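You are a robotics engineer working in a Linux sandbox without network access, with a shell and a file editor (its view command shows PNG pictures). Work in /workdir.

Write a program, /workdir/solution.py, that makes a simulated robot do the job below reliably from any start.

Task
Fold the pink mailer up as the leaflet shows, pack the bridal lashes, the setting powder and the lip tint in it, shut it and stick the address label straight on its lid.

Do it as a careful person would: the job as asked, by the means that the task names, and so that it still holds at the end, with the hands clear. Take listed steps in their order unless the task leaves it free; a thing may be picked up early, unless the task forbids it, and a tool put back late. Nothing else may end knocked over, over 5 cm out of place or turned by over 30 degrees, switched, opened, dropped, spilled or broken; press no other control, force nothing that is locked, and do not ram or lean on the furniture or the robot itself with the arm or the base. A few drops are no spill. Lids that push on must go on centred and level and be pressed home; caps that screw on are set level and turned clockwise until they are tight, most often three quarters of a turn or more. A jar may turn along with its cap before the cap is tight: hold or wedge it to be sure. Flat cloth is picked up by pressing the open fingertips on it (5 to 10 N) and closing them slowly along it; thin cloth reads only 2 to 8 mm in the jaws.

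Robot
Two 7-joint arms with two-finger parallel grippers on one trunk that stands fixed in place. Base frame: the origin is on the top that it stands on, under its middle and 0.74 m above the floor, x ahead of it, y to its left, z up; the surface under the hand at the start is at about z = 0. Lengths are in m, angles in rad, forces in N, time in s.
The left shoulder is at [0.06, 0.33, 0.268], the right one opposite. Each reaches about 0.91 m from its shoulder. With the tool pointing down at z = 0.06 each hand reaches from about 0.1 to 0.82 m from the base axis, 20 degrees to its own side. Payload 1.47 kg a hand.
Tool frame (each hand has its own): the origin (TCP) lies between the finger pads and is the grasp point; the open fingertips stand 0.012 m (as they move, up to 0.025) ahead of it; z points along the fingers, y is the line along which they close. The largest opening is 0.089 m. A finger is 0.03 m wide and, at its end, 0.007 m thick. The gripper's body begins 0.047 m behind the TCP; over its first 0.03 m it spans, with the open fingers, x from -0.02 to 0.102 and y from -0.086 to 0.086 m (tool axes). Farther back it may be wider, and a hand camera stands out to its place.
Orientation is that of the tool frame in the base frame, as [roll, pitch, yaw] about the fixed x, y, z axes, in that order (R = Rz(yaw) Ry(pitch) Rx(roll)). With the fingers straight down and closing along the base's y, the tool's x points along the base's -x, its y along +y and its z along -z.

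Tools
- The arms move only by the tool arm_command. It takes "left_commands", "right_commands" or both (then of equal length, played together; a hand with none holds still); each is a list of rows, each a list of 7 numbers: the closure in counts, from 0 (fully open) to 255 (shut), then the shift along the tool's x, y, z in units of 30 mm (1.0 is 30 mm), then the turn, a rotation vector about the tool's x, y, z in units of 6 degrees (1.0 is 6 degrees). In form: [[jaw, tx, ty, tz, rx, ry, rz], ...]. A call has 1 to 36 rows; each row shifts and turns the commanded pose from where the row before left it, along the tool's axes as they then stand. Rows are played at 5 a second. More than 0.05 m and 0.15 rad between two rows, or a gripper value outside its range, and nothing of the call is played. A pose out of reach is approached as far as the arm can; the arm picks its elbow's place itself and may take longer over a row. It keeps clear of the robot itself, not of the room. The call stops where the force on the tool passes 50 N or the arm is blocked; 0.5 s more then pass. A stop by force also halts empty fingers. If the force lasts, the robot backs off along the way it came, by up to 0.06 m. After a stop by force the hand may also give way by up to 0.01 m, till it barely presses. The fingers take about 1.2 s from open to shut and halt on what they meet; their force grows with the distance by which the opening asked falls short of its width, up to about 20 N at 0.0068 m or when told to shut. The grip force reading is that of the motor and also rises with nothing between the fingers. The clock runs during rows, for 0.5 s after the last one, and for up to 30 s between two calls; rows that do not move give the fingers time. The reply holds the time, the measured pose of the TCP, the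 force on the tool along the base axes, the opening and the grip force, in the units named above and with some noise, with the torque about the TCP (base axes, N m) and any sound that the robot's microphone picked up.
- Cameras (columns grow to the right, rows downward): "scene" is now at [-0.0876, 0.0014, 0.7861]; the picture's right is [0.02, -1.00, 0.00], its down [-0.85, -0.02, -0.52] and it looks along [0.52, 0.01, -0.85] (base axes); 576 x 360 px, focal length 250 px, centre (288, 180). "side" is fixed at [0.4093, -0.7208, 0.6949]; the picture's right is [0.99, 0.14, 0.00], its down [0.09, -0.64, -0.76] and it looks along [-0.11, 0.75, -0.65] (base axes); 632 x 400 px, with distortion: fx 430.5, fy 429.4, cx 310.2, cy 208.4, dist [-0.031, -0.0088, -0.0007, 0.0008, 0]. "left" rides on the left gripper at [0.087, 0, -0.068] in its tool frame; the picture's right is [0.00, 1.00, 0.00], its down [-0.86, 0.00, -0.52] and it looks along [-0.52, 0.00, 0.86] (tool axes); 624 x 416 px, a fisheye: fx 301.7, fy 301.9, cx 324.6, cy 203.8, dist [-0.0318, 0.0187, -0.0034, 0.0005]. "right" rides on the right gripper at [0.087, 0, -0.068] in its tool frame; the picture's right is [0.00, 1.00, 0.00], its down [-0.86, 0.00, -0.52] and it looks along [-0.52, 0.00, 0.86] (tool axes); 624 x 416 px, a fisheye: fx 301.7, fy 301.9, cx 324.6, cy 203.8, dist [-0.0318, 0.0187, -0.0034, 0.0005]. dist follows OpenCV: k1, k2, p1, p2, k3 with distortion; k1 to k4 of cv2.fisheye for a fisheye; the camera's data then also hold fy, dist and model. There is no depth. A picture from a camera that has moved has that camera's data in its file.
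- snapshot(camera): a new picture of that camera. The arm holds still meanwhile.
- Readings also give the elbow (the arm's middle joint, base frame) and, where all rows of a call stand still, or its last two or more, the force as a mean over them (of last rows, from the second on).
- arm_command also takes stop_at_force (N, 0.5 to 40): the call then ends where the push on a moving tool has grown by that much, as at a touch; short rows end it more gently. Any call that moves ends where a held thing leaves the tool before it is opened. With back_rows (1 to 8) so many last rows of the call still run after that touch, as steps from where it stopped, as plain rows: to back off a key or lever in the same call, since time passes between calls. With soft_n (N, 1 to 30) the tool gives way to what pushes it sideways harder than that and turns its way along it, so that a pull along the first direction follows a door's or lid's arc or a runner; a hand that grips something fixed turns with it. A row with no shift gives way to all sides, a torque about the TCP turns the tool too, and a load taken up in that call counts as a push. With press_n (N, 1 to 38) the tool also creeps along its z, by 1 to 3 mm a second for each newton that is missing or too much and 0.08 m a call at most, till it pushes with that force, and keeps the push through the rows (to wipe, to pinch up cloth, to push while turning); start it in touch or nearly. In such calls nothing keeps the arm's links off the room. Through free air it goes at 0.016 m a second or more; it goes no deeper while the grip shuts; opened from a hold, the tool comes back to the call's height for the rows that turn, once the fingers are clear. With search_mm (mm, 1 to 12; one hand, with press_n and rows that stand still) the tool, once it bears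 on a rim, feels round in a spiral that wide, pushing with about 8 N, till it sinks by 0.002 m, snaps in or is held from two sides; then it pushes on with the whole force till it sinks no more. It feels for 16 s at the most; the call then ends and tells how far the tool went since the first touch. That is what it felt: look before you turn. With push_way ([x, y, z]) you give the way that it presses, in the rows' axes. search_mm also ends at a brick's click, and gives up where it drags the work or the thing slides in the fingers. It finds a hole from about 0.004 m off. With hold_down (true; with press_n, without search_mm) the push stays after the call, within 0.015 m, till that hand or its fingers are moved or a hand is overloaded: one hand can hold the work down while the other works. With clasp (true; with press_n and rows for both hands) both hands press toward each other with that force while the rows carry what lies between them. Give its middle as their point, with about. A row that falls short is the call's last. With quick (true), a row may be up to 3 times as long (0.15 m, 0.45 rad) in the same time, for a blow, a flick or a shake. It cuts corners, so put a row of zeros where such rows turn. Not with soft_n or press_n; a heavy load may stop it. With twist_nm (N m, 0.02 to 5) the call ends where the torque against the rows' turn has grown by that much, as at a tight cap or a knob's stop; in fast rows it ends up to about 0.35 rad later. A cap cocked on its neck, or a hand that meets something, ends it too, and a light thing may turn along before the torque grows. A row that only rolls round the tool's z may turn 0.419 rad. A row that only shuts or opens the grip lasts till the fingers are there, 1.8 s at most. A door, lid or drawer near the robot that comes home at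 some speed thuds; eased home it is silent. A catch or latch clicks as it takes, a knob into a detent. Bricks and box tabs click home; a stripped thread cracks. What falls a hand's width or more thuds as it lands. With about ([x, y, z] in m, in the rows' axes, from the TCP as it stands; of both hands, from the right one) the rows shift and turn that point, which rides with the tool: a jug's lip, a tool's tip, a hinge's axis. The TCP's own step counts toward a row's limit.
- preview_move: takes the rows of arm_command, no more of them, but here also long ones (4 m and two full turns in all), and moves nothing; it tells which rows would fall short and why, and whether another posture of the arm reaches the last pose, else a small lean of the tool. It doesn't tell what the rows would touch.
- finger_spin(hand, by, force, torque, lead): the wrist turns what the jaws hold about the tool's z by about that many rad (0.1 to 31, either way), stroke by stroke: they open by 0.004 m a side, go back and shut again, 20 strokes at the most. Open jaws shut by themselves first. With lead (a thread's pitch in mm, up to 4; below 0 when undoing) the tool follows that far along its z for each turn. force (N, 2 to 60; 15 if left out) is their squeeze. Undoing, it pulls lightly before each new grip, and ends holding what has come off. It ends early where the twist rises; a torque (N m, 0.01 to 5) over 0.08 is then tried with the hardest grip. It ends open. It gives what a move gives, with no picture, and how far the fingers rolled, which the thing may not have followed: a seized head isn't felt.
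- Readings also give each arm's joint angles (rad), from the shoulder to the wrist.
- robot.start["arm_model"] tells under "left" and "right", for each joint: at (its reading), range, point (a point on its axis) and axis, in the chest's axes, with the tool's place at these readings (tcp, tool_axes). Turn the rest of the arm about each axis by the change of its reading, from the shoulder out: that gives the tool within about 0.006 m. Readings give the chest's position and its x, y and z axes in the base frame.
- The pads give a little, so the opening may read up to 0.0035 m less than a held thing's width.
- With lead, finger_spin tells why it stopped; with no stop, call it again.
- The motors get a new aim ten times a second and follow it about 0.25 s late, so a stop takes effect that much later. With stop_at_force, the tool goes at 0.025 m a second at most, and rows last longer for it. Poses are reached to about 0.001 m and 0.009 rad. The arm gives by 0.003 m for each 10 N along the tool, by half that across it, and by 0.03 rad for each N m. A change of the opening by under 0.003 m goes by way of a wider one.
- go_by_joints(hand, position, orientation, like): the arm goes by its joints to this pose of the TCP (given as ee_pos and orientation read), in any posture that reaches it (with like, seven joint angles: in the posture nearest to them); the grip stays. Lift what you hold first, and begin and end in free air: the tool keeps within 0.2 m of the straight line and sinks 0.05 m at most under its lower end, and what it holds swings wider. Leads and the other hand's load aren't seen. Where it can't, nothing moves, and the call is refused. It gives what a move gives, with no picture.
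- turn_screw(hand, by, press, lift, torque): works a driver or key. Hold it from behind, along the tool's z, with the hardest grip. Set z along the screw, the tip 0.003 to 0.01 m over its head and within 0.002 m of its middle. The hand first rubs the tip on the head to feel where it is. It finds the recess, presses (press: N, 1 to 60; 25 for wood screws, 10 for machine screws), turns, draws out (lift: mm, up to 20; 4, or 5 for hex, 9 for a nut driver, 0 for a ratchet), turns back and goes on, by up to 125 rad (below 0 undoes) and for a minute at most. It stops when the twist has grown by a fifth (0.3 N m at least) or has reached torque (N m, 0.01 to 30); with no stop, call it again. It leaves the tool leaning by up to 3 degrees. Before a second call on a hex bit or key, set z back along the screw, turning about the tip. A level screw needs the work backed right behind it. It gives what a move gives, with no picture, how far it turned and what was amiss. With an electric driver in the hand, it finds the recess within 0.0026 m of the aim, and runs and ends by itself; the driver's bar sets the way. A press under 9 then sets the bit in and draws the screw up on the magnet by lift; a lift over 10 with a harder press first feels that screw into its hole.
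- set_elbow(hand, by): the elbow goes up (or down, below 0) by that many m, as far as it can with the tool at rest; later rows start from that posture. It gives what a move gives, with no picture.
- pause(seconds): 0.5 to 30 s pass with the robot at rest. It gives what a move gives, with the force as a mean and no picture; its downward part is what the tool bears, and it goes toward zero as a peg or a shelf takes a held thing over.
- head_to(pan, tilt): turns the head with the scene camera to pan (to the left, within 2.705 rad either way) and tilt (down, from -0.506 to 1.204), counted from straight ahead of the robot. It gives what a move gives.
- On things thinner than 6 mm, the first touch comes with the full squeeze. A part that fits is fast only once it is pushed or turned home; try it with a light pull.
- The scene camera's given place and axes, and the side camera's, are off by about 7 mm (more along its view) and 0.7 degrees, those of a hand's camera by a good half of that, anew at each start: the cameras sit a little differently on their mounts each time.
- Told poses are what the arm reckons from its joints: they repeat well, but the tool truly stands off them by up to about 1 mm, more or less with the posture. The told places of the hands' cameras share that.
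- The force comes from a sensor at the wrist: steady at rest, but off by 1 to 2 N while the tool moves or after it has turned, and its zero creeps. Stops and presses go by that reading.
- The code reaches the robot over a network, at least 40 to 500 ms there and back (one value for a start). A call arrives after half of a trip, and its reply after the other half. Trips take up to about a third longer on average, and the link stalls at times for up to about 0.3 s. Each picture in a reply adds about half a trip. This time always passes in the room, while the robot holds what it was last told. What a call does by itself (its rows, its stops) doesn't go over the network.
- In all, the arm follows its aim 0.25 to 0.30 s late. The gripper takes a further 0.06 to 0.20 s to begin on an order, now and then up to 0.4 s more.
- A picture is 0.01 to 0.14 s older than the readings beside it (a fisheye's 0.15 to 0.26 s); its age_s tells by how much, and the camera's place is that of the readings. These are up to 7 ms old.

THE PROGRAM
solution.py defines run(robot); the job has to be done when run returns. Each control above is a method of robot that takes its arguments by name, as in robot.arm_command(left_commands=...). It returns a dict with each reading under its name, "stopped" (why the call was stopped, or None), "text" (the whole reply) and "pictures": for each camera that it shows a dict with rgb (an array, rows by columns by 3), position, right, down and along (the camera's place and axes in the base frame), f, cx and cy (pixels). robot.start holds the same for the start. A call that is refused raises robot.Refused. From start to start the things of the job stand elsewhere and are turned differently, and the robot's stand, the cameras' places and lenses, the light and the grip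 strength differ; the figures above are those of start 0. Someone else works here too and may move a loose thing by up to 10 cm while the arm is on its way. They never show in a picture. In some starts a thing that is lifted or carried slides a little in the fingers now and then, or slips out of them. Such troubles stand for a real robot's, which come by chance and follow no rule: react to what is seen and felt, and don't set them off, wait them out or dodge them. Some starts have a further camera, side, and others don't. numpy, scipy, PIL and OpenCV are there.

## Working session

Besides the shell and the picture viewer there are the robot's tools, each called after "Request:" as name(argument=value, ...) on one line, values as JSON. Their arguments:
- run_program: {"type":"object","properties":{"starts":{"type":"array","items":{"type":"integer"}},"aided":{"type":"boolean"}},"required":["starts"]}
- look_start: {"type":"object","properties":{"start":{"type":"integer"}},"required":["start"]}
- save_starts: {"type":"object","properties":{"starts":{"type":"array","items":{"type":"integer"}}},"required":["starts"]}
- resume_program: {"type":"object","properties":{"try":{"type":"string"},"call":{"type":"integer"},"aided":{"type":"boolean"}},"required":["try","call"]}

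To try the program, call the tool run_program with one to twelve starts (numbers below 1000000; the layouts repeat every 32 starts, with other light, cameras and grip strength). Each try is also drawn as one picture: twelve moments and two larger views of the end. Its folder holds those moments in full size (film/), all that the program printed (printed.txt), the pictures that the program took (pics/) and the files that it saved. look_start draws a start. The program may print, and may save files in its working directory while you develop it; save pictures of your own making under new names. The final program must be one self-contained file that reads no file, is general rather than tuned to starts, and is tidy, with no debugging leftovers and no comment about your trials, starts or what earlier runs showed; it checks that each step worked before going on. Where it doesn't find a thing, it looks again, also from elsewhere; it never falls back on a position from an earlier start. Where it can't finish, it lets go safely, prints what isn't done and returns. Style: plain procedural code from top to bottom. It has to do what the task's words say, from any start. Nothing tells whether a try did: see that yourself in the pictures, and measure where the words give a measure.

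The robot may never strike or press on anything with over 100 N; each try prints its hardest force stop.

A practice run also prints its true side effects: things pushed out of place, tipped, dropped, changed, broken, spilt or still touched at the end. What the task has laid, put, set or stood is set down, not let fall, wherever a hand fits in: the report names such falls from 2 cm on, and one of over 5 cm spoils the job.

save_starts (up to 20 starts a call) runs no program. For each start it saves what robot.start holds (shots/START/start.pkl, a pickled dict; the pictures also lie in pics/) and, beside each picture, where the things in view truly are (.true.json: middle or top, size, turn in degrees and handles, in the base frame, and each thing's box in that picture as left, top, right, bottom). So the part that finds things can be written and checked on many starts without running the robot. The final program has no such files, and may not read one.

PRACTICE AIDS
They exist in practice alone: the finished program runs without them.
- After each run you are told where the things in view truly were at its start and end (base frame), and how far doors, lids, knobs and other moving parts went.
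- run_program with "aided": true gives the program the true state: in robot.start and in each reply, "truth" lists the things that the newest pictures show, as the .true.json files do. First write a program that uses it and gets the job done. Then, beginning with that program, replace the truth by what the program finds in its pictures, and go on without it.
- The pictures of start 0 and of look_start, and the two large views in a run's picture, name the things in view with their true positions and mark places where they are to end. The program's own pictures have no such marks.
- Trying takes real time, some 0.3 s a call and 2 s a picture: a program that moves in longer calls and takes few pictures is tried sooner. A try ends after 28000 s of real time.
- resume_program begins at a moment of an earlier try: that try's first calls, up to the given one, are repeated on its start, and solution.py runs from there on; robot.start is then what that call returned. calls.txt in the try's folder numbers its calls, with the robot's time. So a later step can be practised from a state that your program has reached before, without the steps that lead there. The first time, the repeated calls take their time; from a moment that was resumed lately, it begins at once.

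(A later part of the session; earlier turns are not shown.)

```bash
cd /workdir && cat dev/see.py && cat dev/off.py && cat dev/vis.py && cat tmp/v.py
```

```text
# ---------------------------------------------------------------- the mailer's shape

def panel(parent, hinge, axis, corners, mirror=False):
    """A panel of the flat blank: the panel it hangs on, its crease, and its outline on three layers of the card."""
    corners = np.array(corners + [(-x, y) for x, y in corners[::-1]] * mirror, float)
    edge = np.vstack([np.linspace(a, b, int(np.linalg.norm(b - a) // 28) + 1, endpoint=False)
                      for a, b in zip(corners, np.roll(corners, -1, 0))])
    return parent, np.r_[hinge, 1.5], np.r_[axis, 0], np.array([np.c_[edge, np.full(len(edge), z)] for z in (0.2, 1.5, 2.8)])


def blank():
    panels = {'base': panel(None, (0, 51.5), (-1, 0), [(93.3, -51.5), (93.3, 51.5)], True),
              'front': panel('base', (0, -51.5), (-1, 0), [(90, -51.5), (90, -120.3), (10, -120.3), (5, -112)], True),
              'back': panel('base', (0, 51.5), (1, 0), [(90, 51.5), (90, 120.4)], True),
              'lid': panel('back', (0, 120.4), (1, 0), [(82, 120.4), (82, 220.1)], True),
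              'tuck': panel('lid', (0, 220.1), (1, 0), [(77, 220.1), (77, 262), (70.5, 275.5), (57, 282)], True)}
    for name, parent, corners in (('wing', 'lid', [(82, 122), (120, 141), (141, 165), (141, 192), (82, 212)]),
                                  ('front ear', 'front', [(90, -55.5), (135.5, -55.5), (135.5, -101), (111, -117), (90, -117)]),
                                  ('back ear', 'back', [(90, 55.5), (135.5, 55.5), (135.5, 101), (111, 117), (90, 117)]),
                                  ('outer', 'base', [(93.3, -53), (162.3, -53), (162.3, 53), (93.3, 53)]),
                                  ('top', 'outer', [(162.3, -50), (169.3, -50), (169.3, 50), (162.3, 50)]),
                                  ('inner', 'top', [(169.3, -49.2), (236.4, -46.1), (236.4, 46.1), (169.3, 49.2)])):
        for side in SIDES:
            panels[name, side] = panel(parent if parent in panels else (parent, side), (side * corners[0][0], 0), (0, -side),
                                       [(side * x, y) for x, y in corners])
    return panels


PANELS = blank()


def folded(state):
    """Each panel's outline in the mailer's frame, with the creases bent as the state says."""
    frames, outlines = {None: (np.eye(3), np.zeros(3))}, {}
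    for name, (parent, hinge, axis, outline) in PANELS.items():
        axes, origin = frames[parent]
        bent = axes @ turn(axis, state.get(name, 0))
        frames[name] = bent, origin + (axes - bent) @ hinge
        outlines[name] = outline @ bent.T + frames[name][1]
    return outlines


# ---------------------------------------------------------------- seeing

def view_of(camera, picture):
    """A picture with its redness and blueness against the table's green, its brightness, and how pink each pixel is."""
    logs = np.log(cv2.GaussianBlur(picture['rgb'].astype(np.float32), (0, 0), 0.7) + 8)
    red, blue, light = logs[..., 0] - logs[..., 1], logs[..., 2] - logs[..., 1], logs[..., 1]
    if camera not in S['table']:
        greenish = (light > 4.3) & (red > -0.25) & (red < 0.06) & (blue < red - 0.02) & (red + blue < -0.1)
        counts, reds, blues = np.histogram2d(red[greenish], blue[greenish], 100, [(-0.4, 0.1)] * 2)
        peak = np.unravel_index(cv2.GaussianBlur(counts, (0, 0), 2).argmax(), counts.shape)
        S['table'][camera] = float(reds[peak[0]]), float(blues[peak[1]])
    red, blue = red - S['table'][camera][0], blue - S['table'][camera][1]
    pinkness = np.minimum(red / 0.44, (red + 2 * blue) / 0.74)
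    ground = (light > 3.6) & ((pinkness < 0.14) | (blue < 0.02) & (red < 0.26))
    known = cv2.morphologyEx(np.uint8(ground | (pinkness > 0.7) & (logs[..., 0] > 3.7)), cv2.MORPH_OPEN, np.ones((2, 2)))
    known = cv2.morphologyEx(known, cv2.MORPH_CLOSE, np.ones((7, 7)))
    if camera in HANDS:
        known[int(picture['cy'] + 0.55 * picture['f']):] = 0
    return dict(picture, camera=camera, red=red, blue=blue, light=light, known=np.float32(known),
                pink=np.clip((pinkness - 0.25) / 0.5, 0, 1), green=(light > 3.6) & (np.hypot(red, blue) < 0.08))


def project(view, points, state=M):
    """Pixels of points of the base frame. The state holds how far each camera sits off its told place."""
    error = np.array([state.get((view['camera'], k), 0) for k in range(6)])
    axes = np.array([view['right'], view['down'], view['along']]).T
    seen = (points - 1000 * np.array(view['position']) - axes @ error[:3]) @ (axes @ turn(error[3:], 0.2))
    if view.get('model') == 'fisheye':
        radius = np.hypot(seen[..., 0], seen[..., 1]) + 1e-9
        angle = np.arctan2(radius, seen[..., 2])
        scale = angle * np.polyval([*view['dist'][::-1], 1], angle ** 2) / radius
    else:
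        scale = 1 / np.maximum(seen[..., 2], 1)
    return seen[..., :2] * scale[..., None] * (view['f'], view.get('fy', view['f'])) + (view['cx'], view['cy'])


def from_above(view, layer, centre, reach, cell):
    """A layer of a view as a square map of the level plane about a point: x along its columns, y along its rows."""
    steps = np.arange(-reach, reach + cell / 2, cell)
    pixels = project(view, np.stack(np.meshgrid(steps, steps, 0.0), -1)[:, :, 0] + centre).astype(np.float32)
    return cv2.remap(np.float32(layer), pixels, None, cv2.INTER_LINEAR)


def silhouette(view, state):
    outlines = [layer for outline in folded(state).values() for layer in outline]
    pixels = project(view, np.vstack(outlines) @ turn('z', state['yaw']).T + (state['x'], state['y'], 0), state)
    image = np.zeros(2 * np.array(view['pink'].shape), np.uint8)
    for polygon in np.split(np.int32(np.clip(pixels, -2000, 2000) * 32 + 8.5), np.cumsum([len(o) for o in outlines])[:-1]):
        cv2.fillPoly(image, [polygon], 255, cv2.LINE_8, 4)
    return cv2.resize(image, None, fx=0.5, fy=0.5, interpolation=cv2.INTER_AREA) / np.float32(255)


def misfit(view, state, blur):
    wrong = (silhouette(view, state) - view['pink']) * view['known']
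    return cv2.GaussianBlur(cv2.resize(wrong, None, fx=1 / blur, fy=1 / blur, interpolation=cv2.INTER_AREA), (0, 0), 1).ravel()


def fit(views, doubts, blurs=(16, 8, 4, 2)):
    """Adjusts the doubted entries of M, each with its likely error, till the mailer's outline matches the views."""
    keys, firmness = list(doubts), 1 / np.array(list(doubts.values()), float) ** 2
    prior = np.array([M[key] for key in keys])
    for blur in blurs:
        for _ in range(8):
            normal, pull = np.diag(firmness), firmness * (prior - [M[key] for key in keys])
            for view in views:
                wrong = misfit(view, M, blur)
                slopes = np.zeros((len(keys), len(wrong)), np.float32)
                for k, key in enumerate(keys):
                    if key[0] not in S['table'] or key[0] == view['camera']:
                        more, less = (misfit(view, {**M, key: M[key] + step * blur}, blur) for step in (0.35, -0.35))
                        slopes[k] = (more - less) / (0.7 * blur)
                weighed = slopes * (blur ** 3 / 4 / (1 + 40 / blur * wrong ** 2))
                normal, pull = normal + weighed @ slopes.T, pull - weighed @ wrong
            change = np.clip(np.linalg.solve(normal, pull), -1.5 * blur, 1.5 * blur)
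            for key, by in zip(keys, change):
                M[key] += by
            if abs(change).max() < 0.3 * blur:
                break


def find_blank(view):
    """Sets the flat blank's place from one wide view."""
    centre, cell = np.array([220.0, 0, 3]), 6
    evidence = from_above(view, (2 * view['pink'] - 1) * view['known'], centre, 600, cell)
    matches = []
    for yaw in range(-180, 180, 5):
        shape = np.zeros((105, 105), np.float32)
        for outline in folded({}).values():
            cv2.fillPoly(shape, [np.int32((outline[0] @ turn('z', yaw).T)[:, :2] / cell + 52.5)], 1)
        _, score, _, corner = cv2.minMaxLoc(cv2.matchTemplate(evidence, 2 * shape - cv2.dilate(shape, np.ones((7, 7))), cv2.TM_CCORR))
        matches.append((score / shape.sum(), *(centre[:2] - 600 + cell * (np.array(corner) + 52)), yaw))
    score, M['x'], M['y'], M['yaw'] = max(matches)
    return score
import sys,glob,time; sys.path.insert(0,'/workdir/dev')
from vis import load, truth
for f in ('core','see'): exec(compile(open(f'/workdir/dev/{f}.py').read(), f, 'exec'))
np.set_printoptions(precision=1,suppress=True,linewidth=170)
def V(f): return view_of(f.split('_')[-1][:-4], load(f))
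def overlay(views,out='/workdir/tmp/o.png',cols=3,sc=0.8):
    ims=[]
    for v in views:
        im=v['rgb'].copy(); im[v['known']==0]//=2
        s=np.uint8(silhouette(v,M)>0.5); im[(s-cv2.erode(s,np.ones((3,3))))>0]=(255,255,0)
        I=np.zeros((416,624,3),np.uint8); I[:im.shape[0],:im.shape[1]]=im[:416,:624]; ims.append(I)
    while len(ims)%cols: ims.append(ims[0]*0)
    cv2.imwrite(out,cv2.resize(np.vstack([np.hstack(ims[k:k+cols]) for k in range(0,len(ims),cols)])[...,::-1],None,fx=sc,fy=sc,interpolation=cv2.INTER_AREA))
import numpy as np, cv2, json, glob, pickle
def project(cam, P):
    d = np.asarray(P, float) - cam['position']
    x, y, z = d @ np.array(cam['right']), d @ np.array(cam['down']), d @ np.array(cam['along'])
    if cam.get('model') == 'fisheye':
        r = np.hypot(x, y) + 1e-12
        t = np.arctan2(r, z); k = cam['dist']
        s = t * (1 + k[0]*t**2 + k[1]*t**4 + k[2]*t**6 + k[3]*t**8) / r
        u, v = x*s, y*s
    else:
        z = np.maximum(z, 1e-3); u, v = x/z, y/z
        if 'dist' in cam:
            k1,k2,p1,p2,k3 = cam['dist']; r2 = np.minimum(u*u+v*v, 2); g = 1+k1*r2+k2*r2**2+k3*r2**3
            u, v = u*g+2*p1*u*v+p2*(r2+2*u*u), v*g+p1*(r2+2*v*v)+2*p2*u*v
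    return np.stack([cam['f']*u+cam['cx'], cam.get('fy', cam['f'])*v+cam['cy']], -1)
def load(path):
    cam = json.load(open(path.replace('.png', '.json'))); cam['rgb'] = cv2.imread(path)[..., ::-1].copy(); return cam
def truth(s):
    T = {}
    for f in glob.glob(f'/workdir/shots/{s}/pics/*.true.json'):
        for t in json.load(open(f))['things']: T[t['name']] = t
    return T
def rect(cam, c, yaw, xr, yr, z, px):
    a = np.radians(yaw)
    X, Y = np.meshgrid(np.arange(xr[0], xr[1], 1/px), np.arange(yr[1], yr[0], -1/px))
    P = np.stack([c[0]+(X*np.cos(a)-Y*np.sin(a))/1000, c[1]+(X*np.sin(a)+Y*np.cos(a))/1000, X*0+z/1000], -1)
    uv = project(cam, P).astype(np.float32)
    return cv2.remap(cam['rgb'], uv[..., 0], uv[..., 1], cv2.INTER_CUBIC)
from scipy.ndimage import map_coordinates, gaussian_filter1d
from scipy.optimize import least_squares
from scipy.spatial.transform import Rotation as Rot
def moved(cam, x):
    c = dict(cam); A = np.array([cam['right'], cam['down'], cam['along']]).T
    c['position'] = np.array(cam['position']) + A @ x[:3] / 1000
    c['right'], c['down'], c['along'] = (A @ Rot.from_rotvec(np.radians(x[3:])).as_matrix()).T
    return c
def edges(cam, P, N, reach):
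    im = cam['rgb'].astype(np.float32); g = im[..., 0] - im[..., 1]
    t = np.linspace(-reach, reach, 41)
    uv = project(cam, P[:, None] + N[:, None] * t[:, None] / 1000)
    v = map_coordinates(g, [uv[..., 1], uv[..., 0]], order=1, mode='nearest')
    hi, lo = np.median(v[:, :8], 1), np.median(v[:, -8:], 1)
    u = np.clip((v - lo[:, None]) / np.maximum(hi - lo, 1)[:, None], 0, 1)
    pos = -reach + (np.clip((u - 0.3) / 0.55, 0, 1).sum(1) - 0.5) * (t[1] - t[0])
    ok = (hi > 25) & (lo < 0)
    return pos, ok
exec(open('/workdir/dev/off.py').read())
for s in range(32):
    M.clear(); S['table'].clear(); m=truth(s)['pink mailer']
    v=V(f'shots/{s}/pics/000_scene.png'); sc=find_blank(v)
    print(s,round(sc,2),np.array([M['x']-1000*m['centre'][0],M['y']-1000*m['centre'][1],wrap(M['yaw']-m['yaw'])]).round(),end=' | ')
print()
for s in (0,7,11,24):
    M.clear(); S['table'].clear(); m=truth(s)['pink mailer']
    vs=[V(f) for f in sorted(glob.glob(f'runs/079_start{s}/pics/*.png'))[-9:]]
    find_blank(vs[-1]); t=time.time(); vs=vs[:6]+vs[-1:]
    fit(vs,{'x':30,'y':30,'yaw':10,**{(c,k):(4 if k<3 else 2)*(1+(c=='scene')) for c in S['table'] for k in range(6)}})
    print(s,round(time.time()-t,1),np.array([M['x']-1000*m['centre'][0],M['y']-1000*m['centre'][1],wrap(M['yaw']-m['yaw'])]),*[np.array([M[c,k] for k in range(6)]) for c in S['table']],np.array(list(S['table'].values())).ravel()*100)
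overlay(vs[:5]+vs[-1:])
```

```bash
cd /workdir && cat dev/fold.py && cat dev/shut.py
```

```text
# ---------------------------------------------------------------- folding

def outward(side, pitch=0, lean=0):
    """Tool axes with the camera toward a side; the hand leans toward the mailer's front."""
    return tool(90 - 90 * side, pitch, lean * side)


def touch_table(hand, where):
    """Feels for the table under a pose and tells how much higher it lies."""
    nudge(hand, -11 * UP, step=2, stop_at_force=5)
    return pose(hand)[0][2] - where[0][2]


def raise_front(side=1):
    holder, worker = hand_on(side), hand_on(-side)
    travel({holder: (*at((55 * side, 22, 6), tool(-90)), 0)})
    hold(holder, (0, 3, 0))
    gap, rise = 44, 8
    half, crease, level = gap / 2 + 2.3, np.array([-45 * side, -51.5, 1.5]), np.zeros(3)

    def behind(angle, lap, inset=0, pitch=0, roll=0, yaw=0):
        axes = tool(-90, -pitch) @ turn('z', side * yaw) @ turn('x', -side * roll)
        edge = (0, -68.8 + inset - half * np.sin(np.radians(abs(yaw))), -1.5)
        spot = (-16, 0, ahead(gap) - lap + half * np.tan(np.radians(roll)))
        return at(crease + turn('x', -angle) @ edge + level, axes, spot)

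    beside = behind(0, 0, -5, yaw=3)
    travel({worker: (*shifted(beside, 5 * UP), gap)})
    level[2] = touch_table(worker, beside) + 0.4
    move({worker: [behind(0, 0, -1, yaw=3)]})
    roll, lifted = np.degrees(np.arcsin(rise / 2 / half)), np.degrees(rise / 68.8)
    way = [behind(0, 0, yaw=3)] * 4 + [behind(0, 0, roll=roll * k, yaw=3) for k in (0.5, 1)]
    way += [behind(0, 0, roll=roll, yaw=yaw) for yaw in (0, -3, -3)]
    way += [behind(lifted * (1 + k), rise, roll=roll * (1 - k), yaw=-3) for k in (0.5, 1)]
    way += [behind(angle, rise) for angle in np.linspace(2 * lifted, 35, 7)[1:]]
    move({worker: way}, press_n=7, push_way=[-1, 0, 0])
    way = [behind(a, 8 + (a - 35) / 6, pitch=(a - 35) / 2.5) for a in (45, 60, 75, 90)]
    way += [behind(a, 0, 17, 25) for a in (105, 120, 132, 142)]
    move({worker: way})
    snap('side', 'scene'); check('front max')
    wait(7)
    move({worker: way[-2::-1]})
    let_up(holder)
    settle(worker)


def lever_back(side):
    """Creases the back wall by swinging the base up by its front wall, which the hand on that side grips."""
    lifter, holder = hand_on(side), hand_on(-side)
    travel({holder: (*at((-55 * side, 90, 7), outward(-side, 0, -5)), 0)})
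    hold(holder, push=27)

    def raised(angle):
        wall = turn('x', -0.33 * angle)
        return at((0, 51.5, 1.5) + turn('x', -angle) @ (0, -103, 0) + wall @ (55 * side, 0, 38), wall @ outward(side, -5))

    move({lifter: [raised(a) for a in (11, 22, 33, 44, 55, 68)]})
    wait(2)
    move({lifter: [raised(a) for a in (58, 46, 34)]})
    let_up(holder, 100)
    move({lifter: [raised(a) for a in (22, 10, 0)]})


def push_back(side, rest=27):
    holder, worker = hand_on(-side), hand_on(side)

    def behind(x, radius, angle, lean, lap=0, above=0):
        axes = tool(90, -lean, side * np.interp(x, (0, 120), (0, 8)))
        return at((x * side, 51.5, 1.5 + above) + turn('x', angle) @ (0, radius, -1.5), axes, (-16, 0, 25 - lap))

    wall = turn('x', 18)
    move({worker: [at((55 * side, -51.5, 1.5) + wall @ (0, 0, 38), wall @ outward(side, -5))]})
    travel({holder: (*at((-70 * side, -28, 5), tool(-90, -17), (16, 0, 25)), 0)}, 120)
    hold(holder, (0, -3, 0), 30)
    snap('side'); check('held')
    let_go(worker)
    travel({worker: (*behind(122, 170, rest - 2, 8, 30), 0)}, 170)
    snap('side'); check('p0')
    way = [behind(122, 149, *p) for p in ((rest + 5, 8, 30), (rest + 15, 8, 25), (60, 10, 20), (75, 14, 18), (90, 22, 18))]
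    way += [behind(*p) for p in ((100, 122, 98, 22), (60, 115, 100, 22), (-10, 90, 100, 22))]
    way += [behind(-55, *p) for p in ((69, 103, 22, 0, 13), (69, 116, 22, 0, 11), (69, 130, 24, 0, 7), (60, 143, 26), (58, 152, 27))]
    move({worker: way})
    snap('side'); check('p1')
    let_up(holder, 12)
    move({holder: [shifted(S['aim'][holder], S['axes'] @ by) for by in ((0, -15, 30), (-110 * side, -25, 50))]})
    snap('side'); check('p2')
    nudge(worker, S['axes'] @ (0, 1, -15), step=5)
    snap('side'); check('p3')
    wait(8)
    snap('side'); check('back max')
    move({worker: [behind(-55, 56, a, 26) for a in (152, 135, 115, 95, 65)] + [behind(-10, 90, 35, 24), behind(20, 140, 28, 15)]})
    settle(worker)


def carry(hand, x, y, yaw):
    """Slides the mailer, which the hand grips, to a new place."""
    position, axes = S['aim'][hand]
    spot, attitude = to_mailer(position), S['axes'].T @ axes
    start = np.r_[S['origin'][:2], S['yaw']]
    way = []
    for share in np.linspace(0, 1, 9)[1:]:
        set_mailer(*(start + share * (np.array([x, y, yaw]) - start)))
        way.append(at(spot, attitude, (0, 0, 0)))
    return move({hand: way})


def front_grip(side, lean, tilt=0, far=0):
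    """The pose of a hand on the front wall, with the mailer tilted up about the end on that hand's side."""
    axes, end = turn('x', lean) @ outward(side, -20), far * side
    tip = turn('y', tilt * side)
    return at((end, -51.5, 1.5) + tip @ (turn('x', lean) @ (-end, 0, 38)), tip @ axes)


def grip_front(side, middle=True, gap=66):
    hand, grip = hand_on(side), front_grip(side, 0) if middle else at((55 * side, -51.5, 39.5), outward(side, -5))
    travel({hand: (*shifted(grip, -50 * grip[1][:, 2]), gap)})
    move({hand: [grip, (*grip, 0)]})


def let_go(hand, gap=40, back=45):
    grip = S['aim'][hand]
    move({hand: [(*grip, gap), shifted(grip, -back * grip[1][:, 2])]})
    settle(hand)


def park(side, height=100):
    travel({hand_on(side): at((240 * side, -20, 260), outward(side))}, height)
    straighten(hand_on(side))


def fold_ears(side, slack):
    worker = hand_on(side)

    def behind(wall, angle, reach=37, clear=0):
        b = np.radians(angle)
        give = np.interp(angle, (0, 90, 170), (0, 1.5, 5)) * slack * (wall > 0)
        off = 1.5 + (5 if wall > 0 else 8) * abs(np.cos(b)) + clear
        point = (side * (90 + reach * np.cos(b) + off * max(0, np.sin(b))), wall * (51.5 - reach * np.sin(b) + off * np.cos(b) + give),
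                 np.interp(angle, (30, 150), (28 if wall > 0 else 22, 17)))
        lean = np.interp(angle, (30, 150), (0, 25 if wall > 0 else -10))
        return at(point, outward(side, np.interp(angle, (10, 70, 150), (-40 if wall > 0 else -25, -25, -15)), lean), (-16, 0, 25))

    travel({worker: (*shifted(behind(1, -40, 33, 22), S['axes'] @ [40 * side, 0, 0]), 0)}, 100)
    for wall, start in ((1, [behind(1, -40, 33, 22), behind(1, -25, 35, 5)]), (-1, [behind(-1, 0, 58, 20), behind(-1, 0, 37, 20)])):
        move({worker: start + [behind(wall, a) for a in (0, 30, 60, 90, 120, 145, 160, 170)]})
        wait(4)
        move({worker: [behind(wall, a) for a in (150, 120, 90, 60)] + [behind(wall, 30, 70)]})


def right_back_wall(side):
    worker = hand_on(side)
    way = [at((45 * side, y, z), tool(-90, 5), (16, 0, 25)) for y, z in ((225, 125), (200, 140), (170, 165), (120, 188), (70, 195))]
    travel({worker: (*way[0], 0)}, 250)
    move({worker: way})
    snap('side'); check('pushed')
    move({worker: way[:1:-1] + [shifted(way[1], 35 * UP)]})
    snap('side'); check('righted')


def roll_side(side, far):
    holder, worker = hand_on(-side), hand_on(side)
    tilt = np.degrees(np.arcsin(65 / (far + 93.3)))

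    def under(share, angle, clear=0):
        t, a = np.radians((tilt * share, angle))
        edge = (side * ((far + 93.3) * np.cos(t) - far + 143 * np.cos(a) + clear), -5, (far + 93.3) * np.sin(t) + 143 * np.sin(a))
        return at(edge, tool(-90, 0, -20 * side), (0, 13 * side, -10))

    def over(x, z, gap, lean):
        return (*at((side * x, -3, z), tool(-90, 0, -lean * side), (0, gap / 2 * side, ahead(gap))), gap)

    def wedge(z, span, gap=15):
        return over(94.8 - span, z, gap, -np.degrees((gap - span) / (71 - z)))

    travel({worker: (*shifted(under(1, tilt - 4, 25), 70 * UP), 0)}, 250)
    move({holder: [front_grip(-side, 10 * (far > 100)), front_grip(-side, 10 * (far > 100), tilt, far)]})
    move({worker: [under(1, tilt - 4, 25), under(1, tilt - 4, 5)]})
    steps = ((1, tilt + 4, 10), (1, 30, 10), (0.67, 37, 10), (0.33, 45, 10), (0, 55, 10), (0, 65, 5), (0, 76, 0), (0, 88, 0))
    move({worker: [under(*step[:2]) for step in steps],
          holder: [front_grip(-side, lean * (far > 100), tilt * share, far) for share, _, lean in steps]})
    move({worker: [over(*p) for p in ((90, 108, 15, 20), (78, 104, 30, 20), (66, 96, 40, 20), (59, 84, 40, 20), (58, 70, 40, 20),
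                                      (57, 55, 40, 15), (56, 42, 40, 8), (55, 32, 40, 0), (55, 19, 40, 0))]
          + [wedge(*p) for p in ((19, 32, 32), (20, 24, 25), (22, 18, 20), (24, 12), (24, 12), (24, 12))]})
    move({worker: [wedge(*p) for p in ((26, 10), (27, 8), (27, 6), (24, 5), (18, 6), (17, 10), (18, 14))]}, step=1)
    snap(worker); check('drawn')
    let_go(worker, 30, 72)
    snap(worker); check('rel')


def press_tab(side):
    worker = hand_on(side)
    move({worker: [(*at((88 * side, -5, 92), tool(-90)), 0), at((88 * side, -5, 77), tool(-90))]})
    move({worker: [S['aim'][worker]] * 8}, press_n=14)
    let_up(worker)
    snap(worker); check('pressed')


def make_side(side, first):
    park(side)
    grip_front(-side)
    fold_ears(side, 0.4 * first)
    snap('side'); check('ears')
    if first:
        right_back_wall(side)
    roll_side(side, 236.4 if first else 94.8)
    press_tab(side)
    park(side)
    if first:
        carry(hand_on(-side), 420, -10, 90)
    let_go(hand_on(-side))

# ---------------------------------------------------------------- packing

def wrist_distance(hand, where):
    return np.linalg.norm(where[0] - 247 * where[1][:, 2] - SHOULDER[hand])


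def grip_for(hand, name, centre, yaw):
    """The most upright grip across an item that the arm can reach: its azimuth, pitch and pose."""
    out = centre - SHOULDER[hand]
    radial = np.degrees(np.arctan2(out[1], out[0]))
    length, width, height = ITEMS[name]
    azimuths = [radial + wrap(yaw + quarter - radial, 180) for quarter in ((0, 90) if length == width else (0,))]
    for pitch in sorted(range(-36, 37, 3), key=abs):
        for azimuth in azimuths:
            axes = tool(azimuth, pitch)
            lift = 3 + 16 * np.sin(np.radians(abs(pitch))) - height / 2
            grip = centre + lift * UP - ahead(width) * axes[:, 2], axes
            if wrist_distance(hand, grip) > 228:
                return azimuth, pitch, grip
    raise Failed(f'the {name} is out of reach')


def pack(name, floor):
    snap('scene'); centre, yaw = 1000 * np.array(T[name]['centre']), T[name]['yaw']
    length, width, height = ITEMS[name]
    hand = HANDS[int(centre[1] < 0)]
    side = 1 if hand_on(1) == hand else -1
    azimuth, pitch, grip = grip_for(hand, name, centre, yaw)
    travel({hand: (*shifted(grip, 35 * UP), width + 24)}, 260)
    move({hand: [grip, (*grip, 0)]})
    spot = grip[1].T @ (centre - grip[0])
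    place = at((0, 4, floor + height / 2), tool(-90, pitch) if length == width else outward(side, pitch), spot)
    travel({hand: shifted(place, 8 * UP)}, 260)
    print(name, pitch, opening(hand), end=' ')
    nudge(hand, -8.5 * UP, step=3)
    print(fm(pose(hand)[0] - place[0]), fm(force(hand)), end=' ')
    move({hand: [(*S['aim'][hand], width + 8), shifted(S['aim'][hand], 90 * UP)]})
    snap(hand); print(fm(to_mailer(1000 * np.array(T[name]['centre']))), T[name]['tilt'])


ITEMS = {'setting powder': (56, 56, 17), 'bridal lashes': (100, 50, 17), 'lip tint': (105, 24, 19)}

# ---------------------------------------------------------------- shutting

def fold_wing(side, lid):
    worker = hand_on(side)
    slope = turn('x', lid - 90)
    axes = turn('x', lid - 82) @ outward(side, -45)

    def finger(out, forward, gap):
        return (*at(LID_HINGE + slope @ (side * (82 + out), -forward, 52), axes, (-16, side * gap / 2, ahead(gap))), gap)

    travel({worker: finger(95, -30, 56)}, 150)
    way = [finger(*p) for p in ((49, -30, 56), (49, -6, 56), (42, 25, 56), (29, 45, 56), (15, 52, 56), (0, 52, 60), (-15, 46, 60), (-26, 37, 52),
                                (-32, 29, 40), (-34, 20, 25), (-34, 9, 8), (-34, 5, 0))]
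    move({worker: way})
    wait(7)
    snap('side'); check(f'pinched {opening(worker):.1f}')
    move({worker: way[-3:3:-1] + [finger(60, 52, 56)]})
    settle(worker)


LID_HINGE = np.array([0, 55, 70.4])


def hold_side(side):
    hand = hand_on(side)
    travel({hand: (*at((89 * side, 8, 78), outward(side, -19), (-16, 0, ahead(50))), 50)}, 130)
    hold(hand, push=22)


def bend_tuck(side, lid):
    worker = hand_on(side)

    def pinch(lid, upright):
        attitude = turn('x', upright - 90)
        return at(LID_HINGE + turn('x', lid) @ (20 * side, 99.7, 0) + attitude @ (0, 0, 30), attitude @ outward(side, -15))

    grip = pinch(lid, 85)
    travel({worker: (*shifted(grip, S['axes'] @ (0, 18, 50)), 80)}, 270)
    move({worker: [shifted(grip, S['axes'] @ (0, 18, 0)), (*grip, 0)]})
    print(opening(worker))
    way = [pinch(*p) for p in np.linspace((lid, 85), (12, 129), 6)]
    move({worker: way[1:]})
    wait(7)
    snap('side'); check('tuck')
    move({worker: [pinch(30, 124), pinch(48, 119)]})
    let_go(worker, 50, 50)
    nudge(worker, S['axes'] @ (110 * side, 0, 20))
    snap('side'); check('tuck')


def close_lid(side):
    worker = hand_on(side)

    def tip_at(y, z, lean=0):
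        return at((0, y, z), outward(side, -8, lean), (16, 0, 25))

    def on_lid(angle, above=3):
        return tip_at(*(LID_HINGE + turn('x', angle) @ (0, 84, -above))[1:])

    travel({worker: (*tip_at(160, 112), 0)}, 270)
    WATCH[:] = ['lid', 'tuck flap', 'back wall']
    move({worker: [tip_at(125, 130), tip_at(95, 147), on_lid(90, 7), on_lid(110, 6), on_lid(130, 5), on_lid(150), on_lid(174)]})
    wait(8)
    snap('side'); check('set')
    move({worker: [on_lid(150), on_lid(130, 8), tip_at(-50, 150, 12), tip_at(-74, 130, 12)]})
    snap('side'); check('free')
    move({worker: [tip_at(y, z, 12) for y, z in ((-64, 110), (-55, 104), (-45, 101), (-41, 98), (-41, 86), (-41, 74))]}, step=8)
    move({worker: [tip_at(-62, 85, 10), tip_at(-52, 135), tip_at(-10, 135)]})
    snap('side'); check('in')
    move({worker: [tip_at(-12, 110), tip_at(-24, 92), tip_at(-33, 78), tip_at(-37, 72), tip_at(-39, 69)]}, step=12)
    wait(3)
    let_up(worker, 60)
    snap('side'); check('shut')


# ---------------------------------------------------------------- labelling

def label_grip(side, centre, yaw, droop=0):
    """The pose of a level hand on one end of a label's free edge; droop swings the other end down."""
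    axes = tool(yaw + 90 - 90 * side, 0, 90 * side) @ turn('z', -droop * side)
    return centre + 29.5 * side * heading(yaw) - axes @ (-15, 0, 33), axes


def take_label(side, centre, yaw):
    hand, grip = hand_on(side), label_grip(side, centre, yaw)
    travel({hand: (*shifted(grip, 35 * heading(yaw - 90)), 20)}, 200)
    move({hand: [grip, (*grip, 0)]})
    move({hand: [label_grip(side, centre + rise * UP, yaw, droop) for rise, droop in ((0.5, 4), (1, 8), (2, 12), (3, 16), (5, 20), (40, 20))]}, step=5)
    print(fm(force(hand)), opening(hand))


def stick_label(side):
    holder, presser = hand_on(side), hand_on(-side)

    def over(height, droop):
        return label_grip(side, to_base((0, 4, 72 + height)), S['yaw'], droop)

    def on_label(x, z):
        return at((x * side, 4, z), outward(-side), (0, 0, ahead(20)))

    travel({holder: over(45, 10)}, 200)
    travel({presser: (*on_label(-35, 135), 20)}, 150)
    wait(0.5); snap(presser, 'side'); print(T['address label'])
    move({holder: [over(22, 10)]}, step=6)
    snap(presser, 'side'); print(T['address label']); check('laid')
    move({presser: [on_label(-35, 80)]})
    move({presser: [on_label(-35, 72)]}, step=2, press_n=6, hold_down=True)
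    snap(presser, 'side'); check('pressed')
    move({holder: [(*over(26, 10), 8)]})
    stepwise({holder: [shifted(over(26, 10), S['axes'] @ (side * k, 0, 0)) for k in (0, 2, 5, 10, 25)]}, presser)
    nudge(holder, S['axes'] @ (60 * side, -20, 40))
    print(T['address label'])
    stepwise({presser: [on_label(x, 69) for x in (-15, 10, 35)]}, presser, step=5, press_n=6)
    let_up(presser, 60)
    snap(presser, 'side'); print(T['address label']); check('stuck')
```

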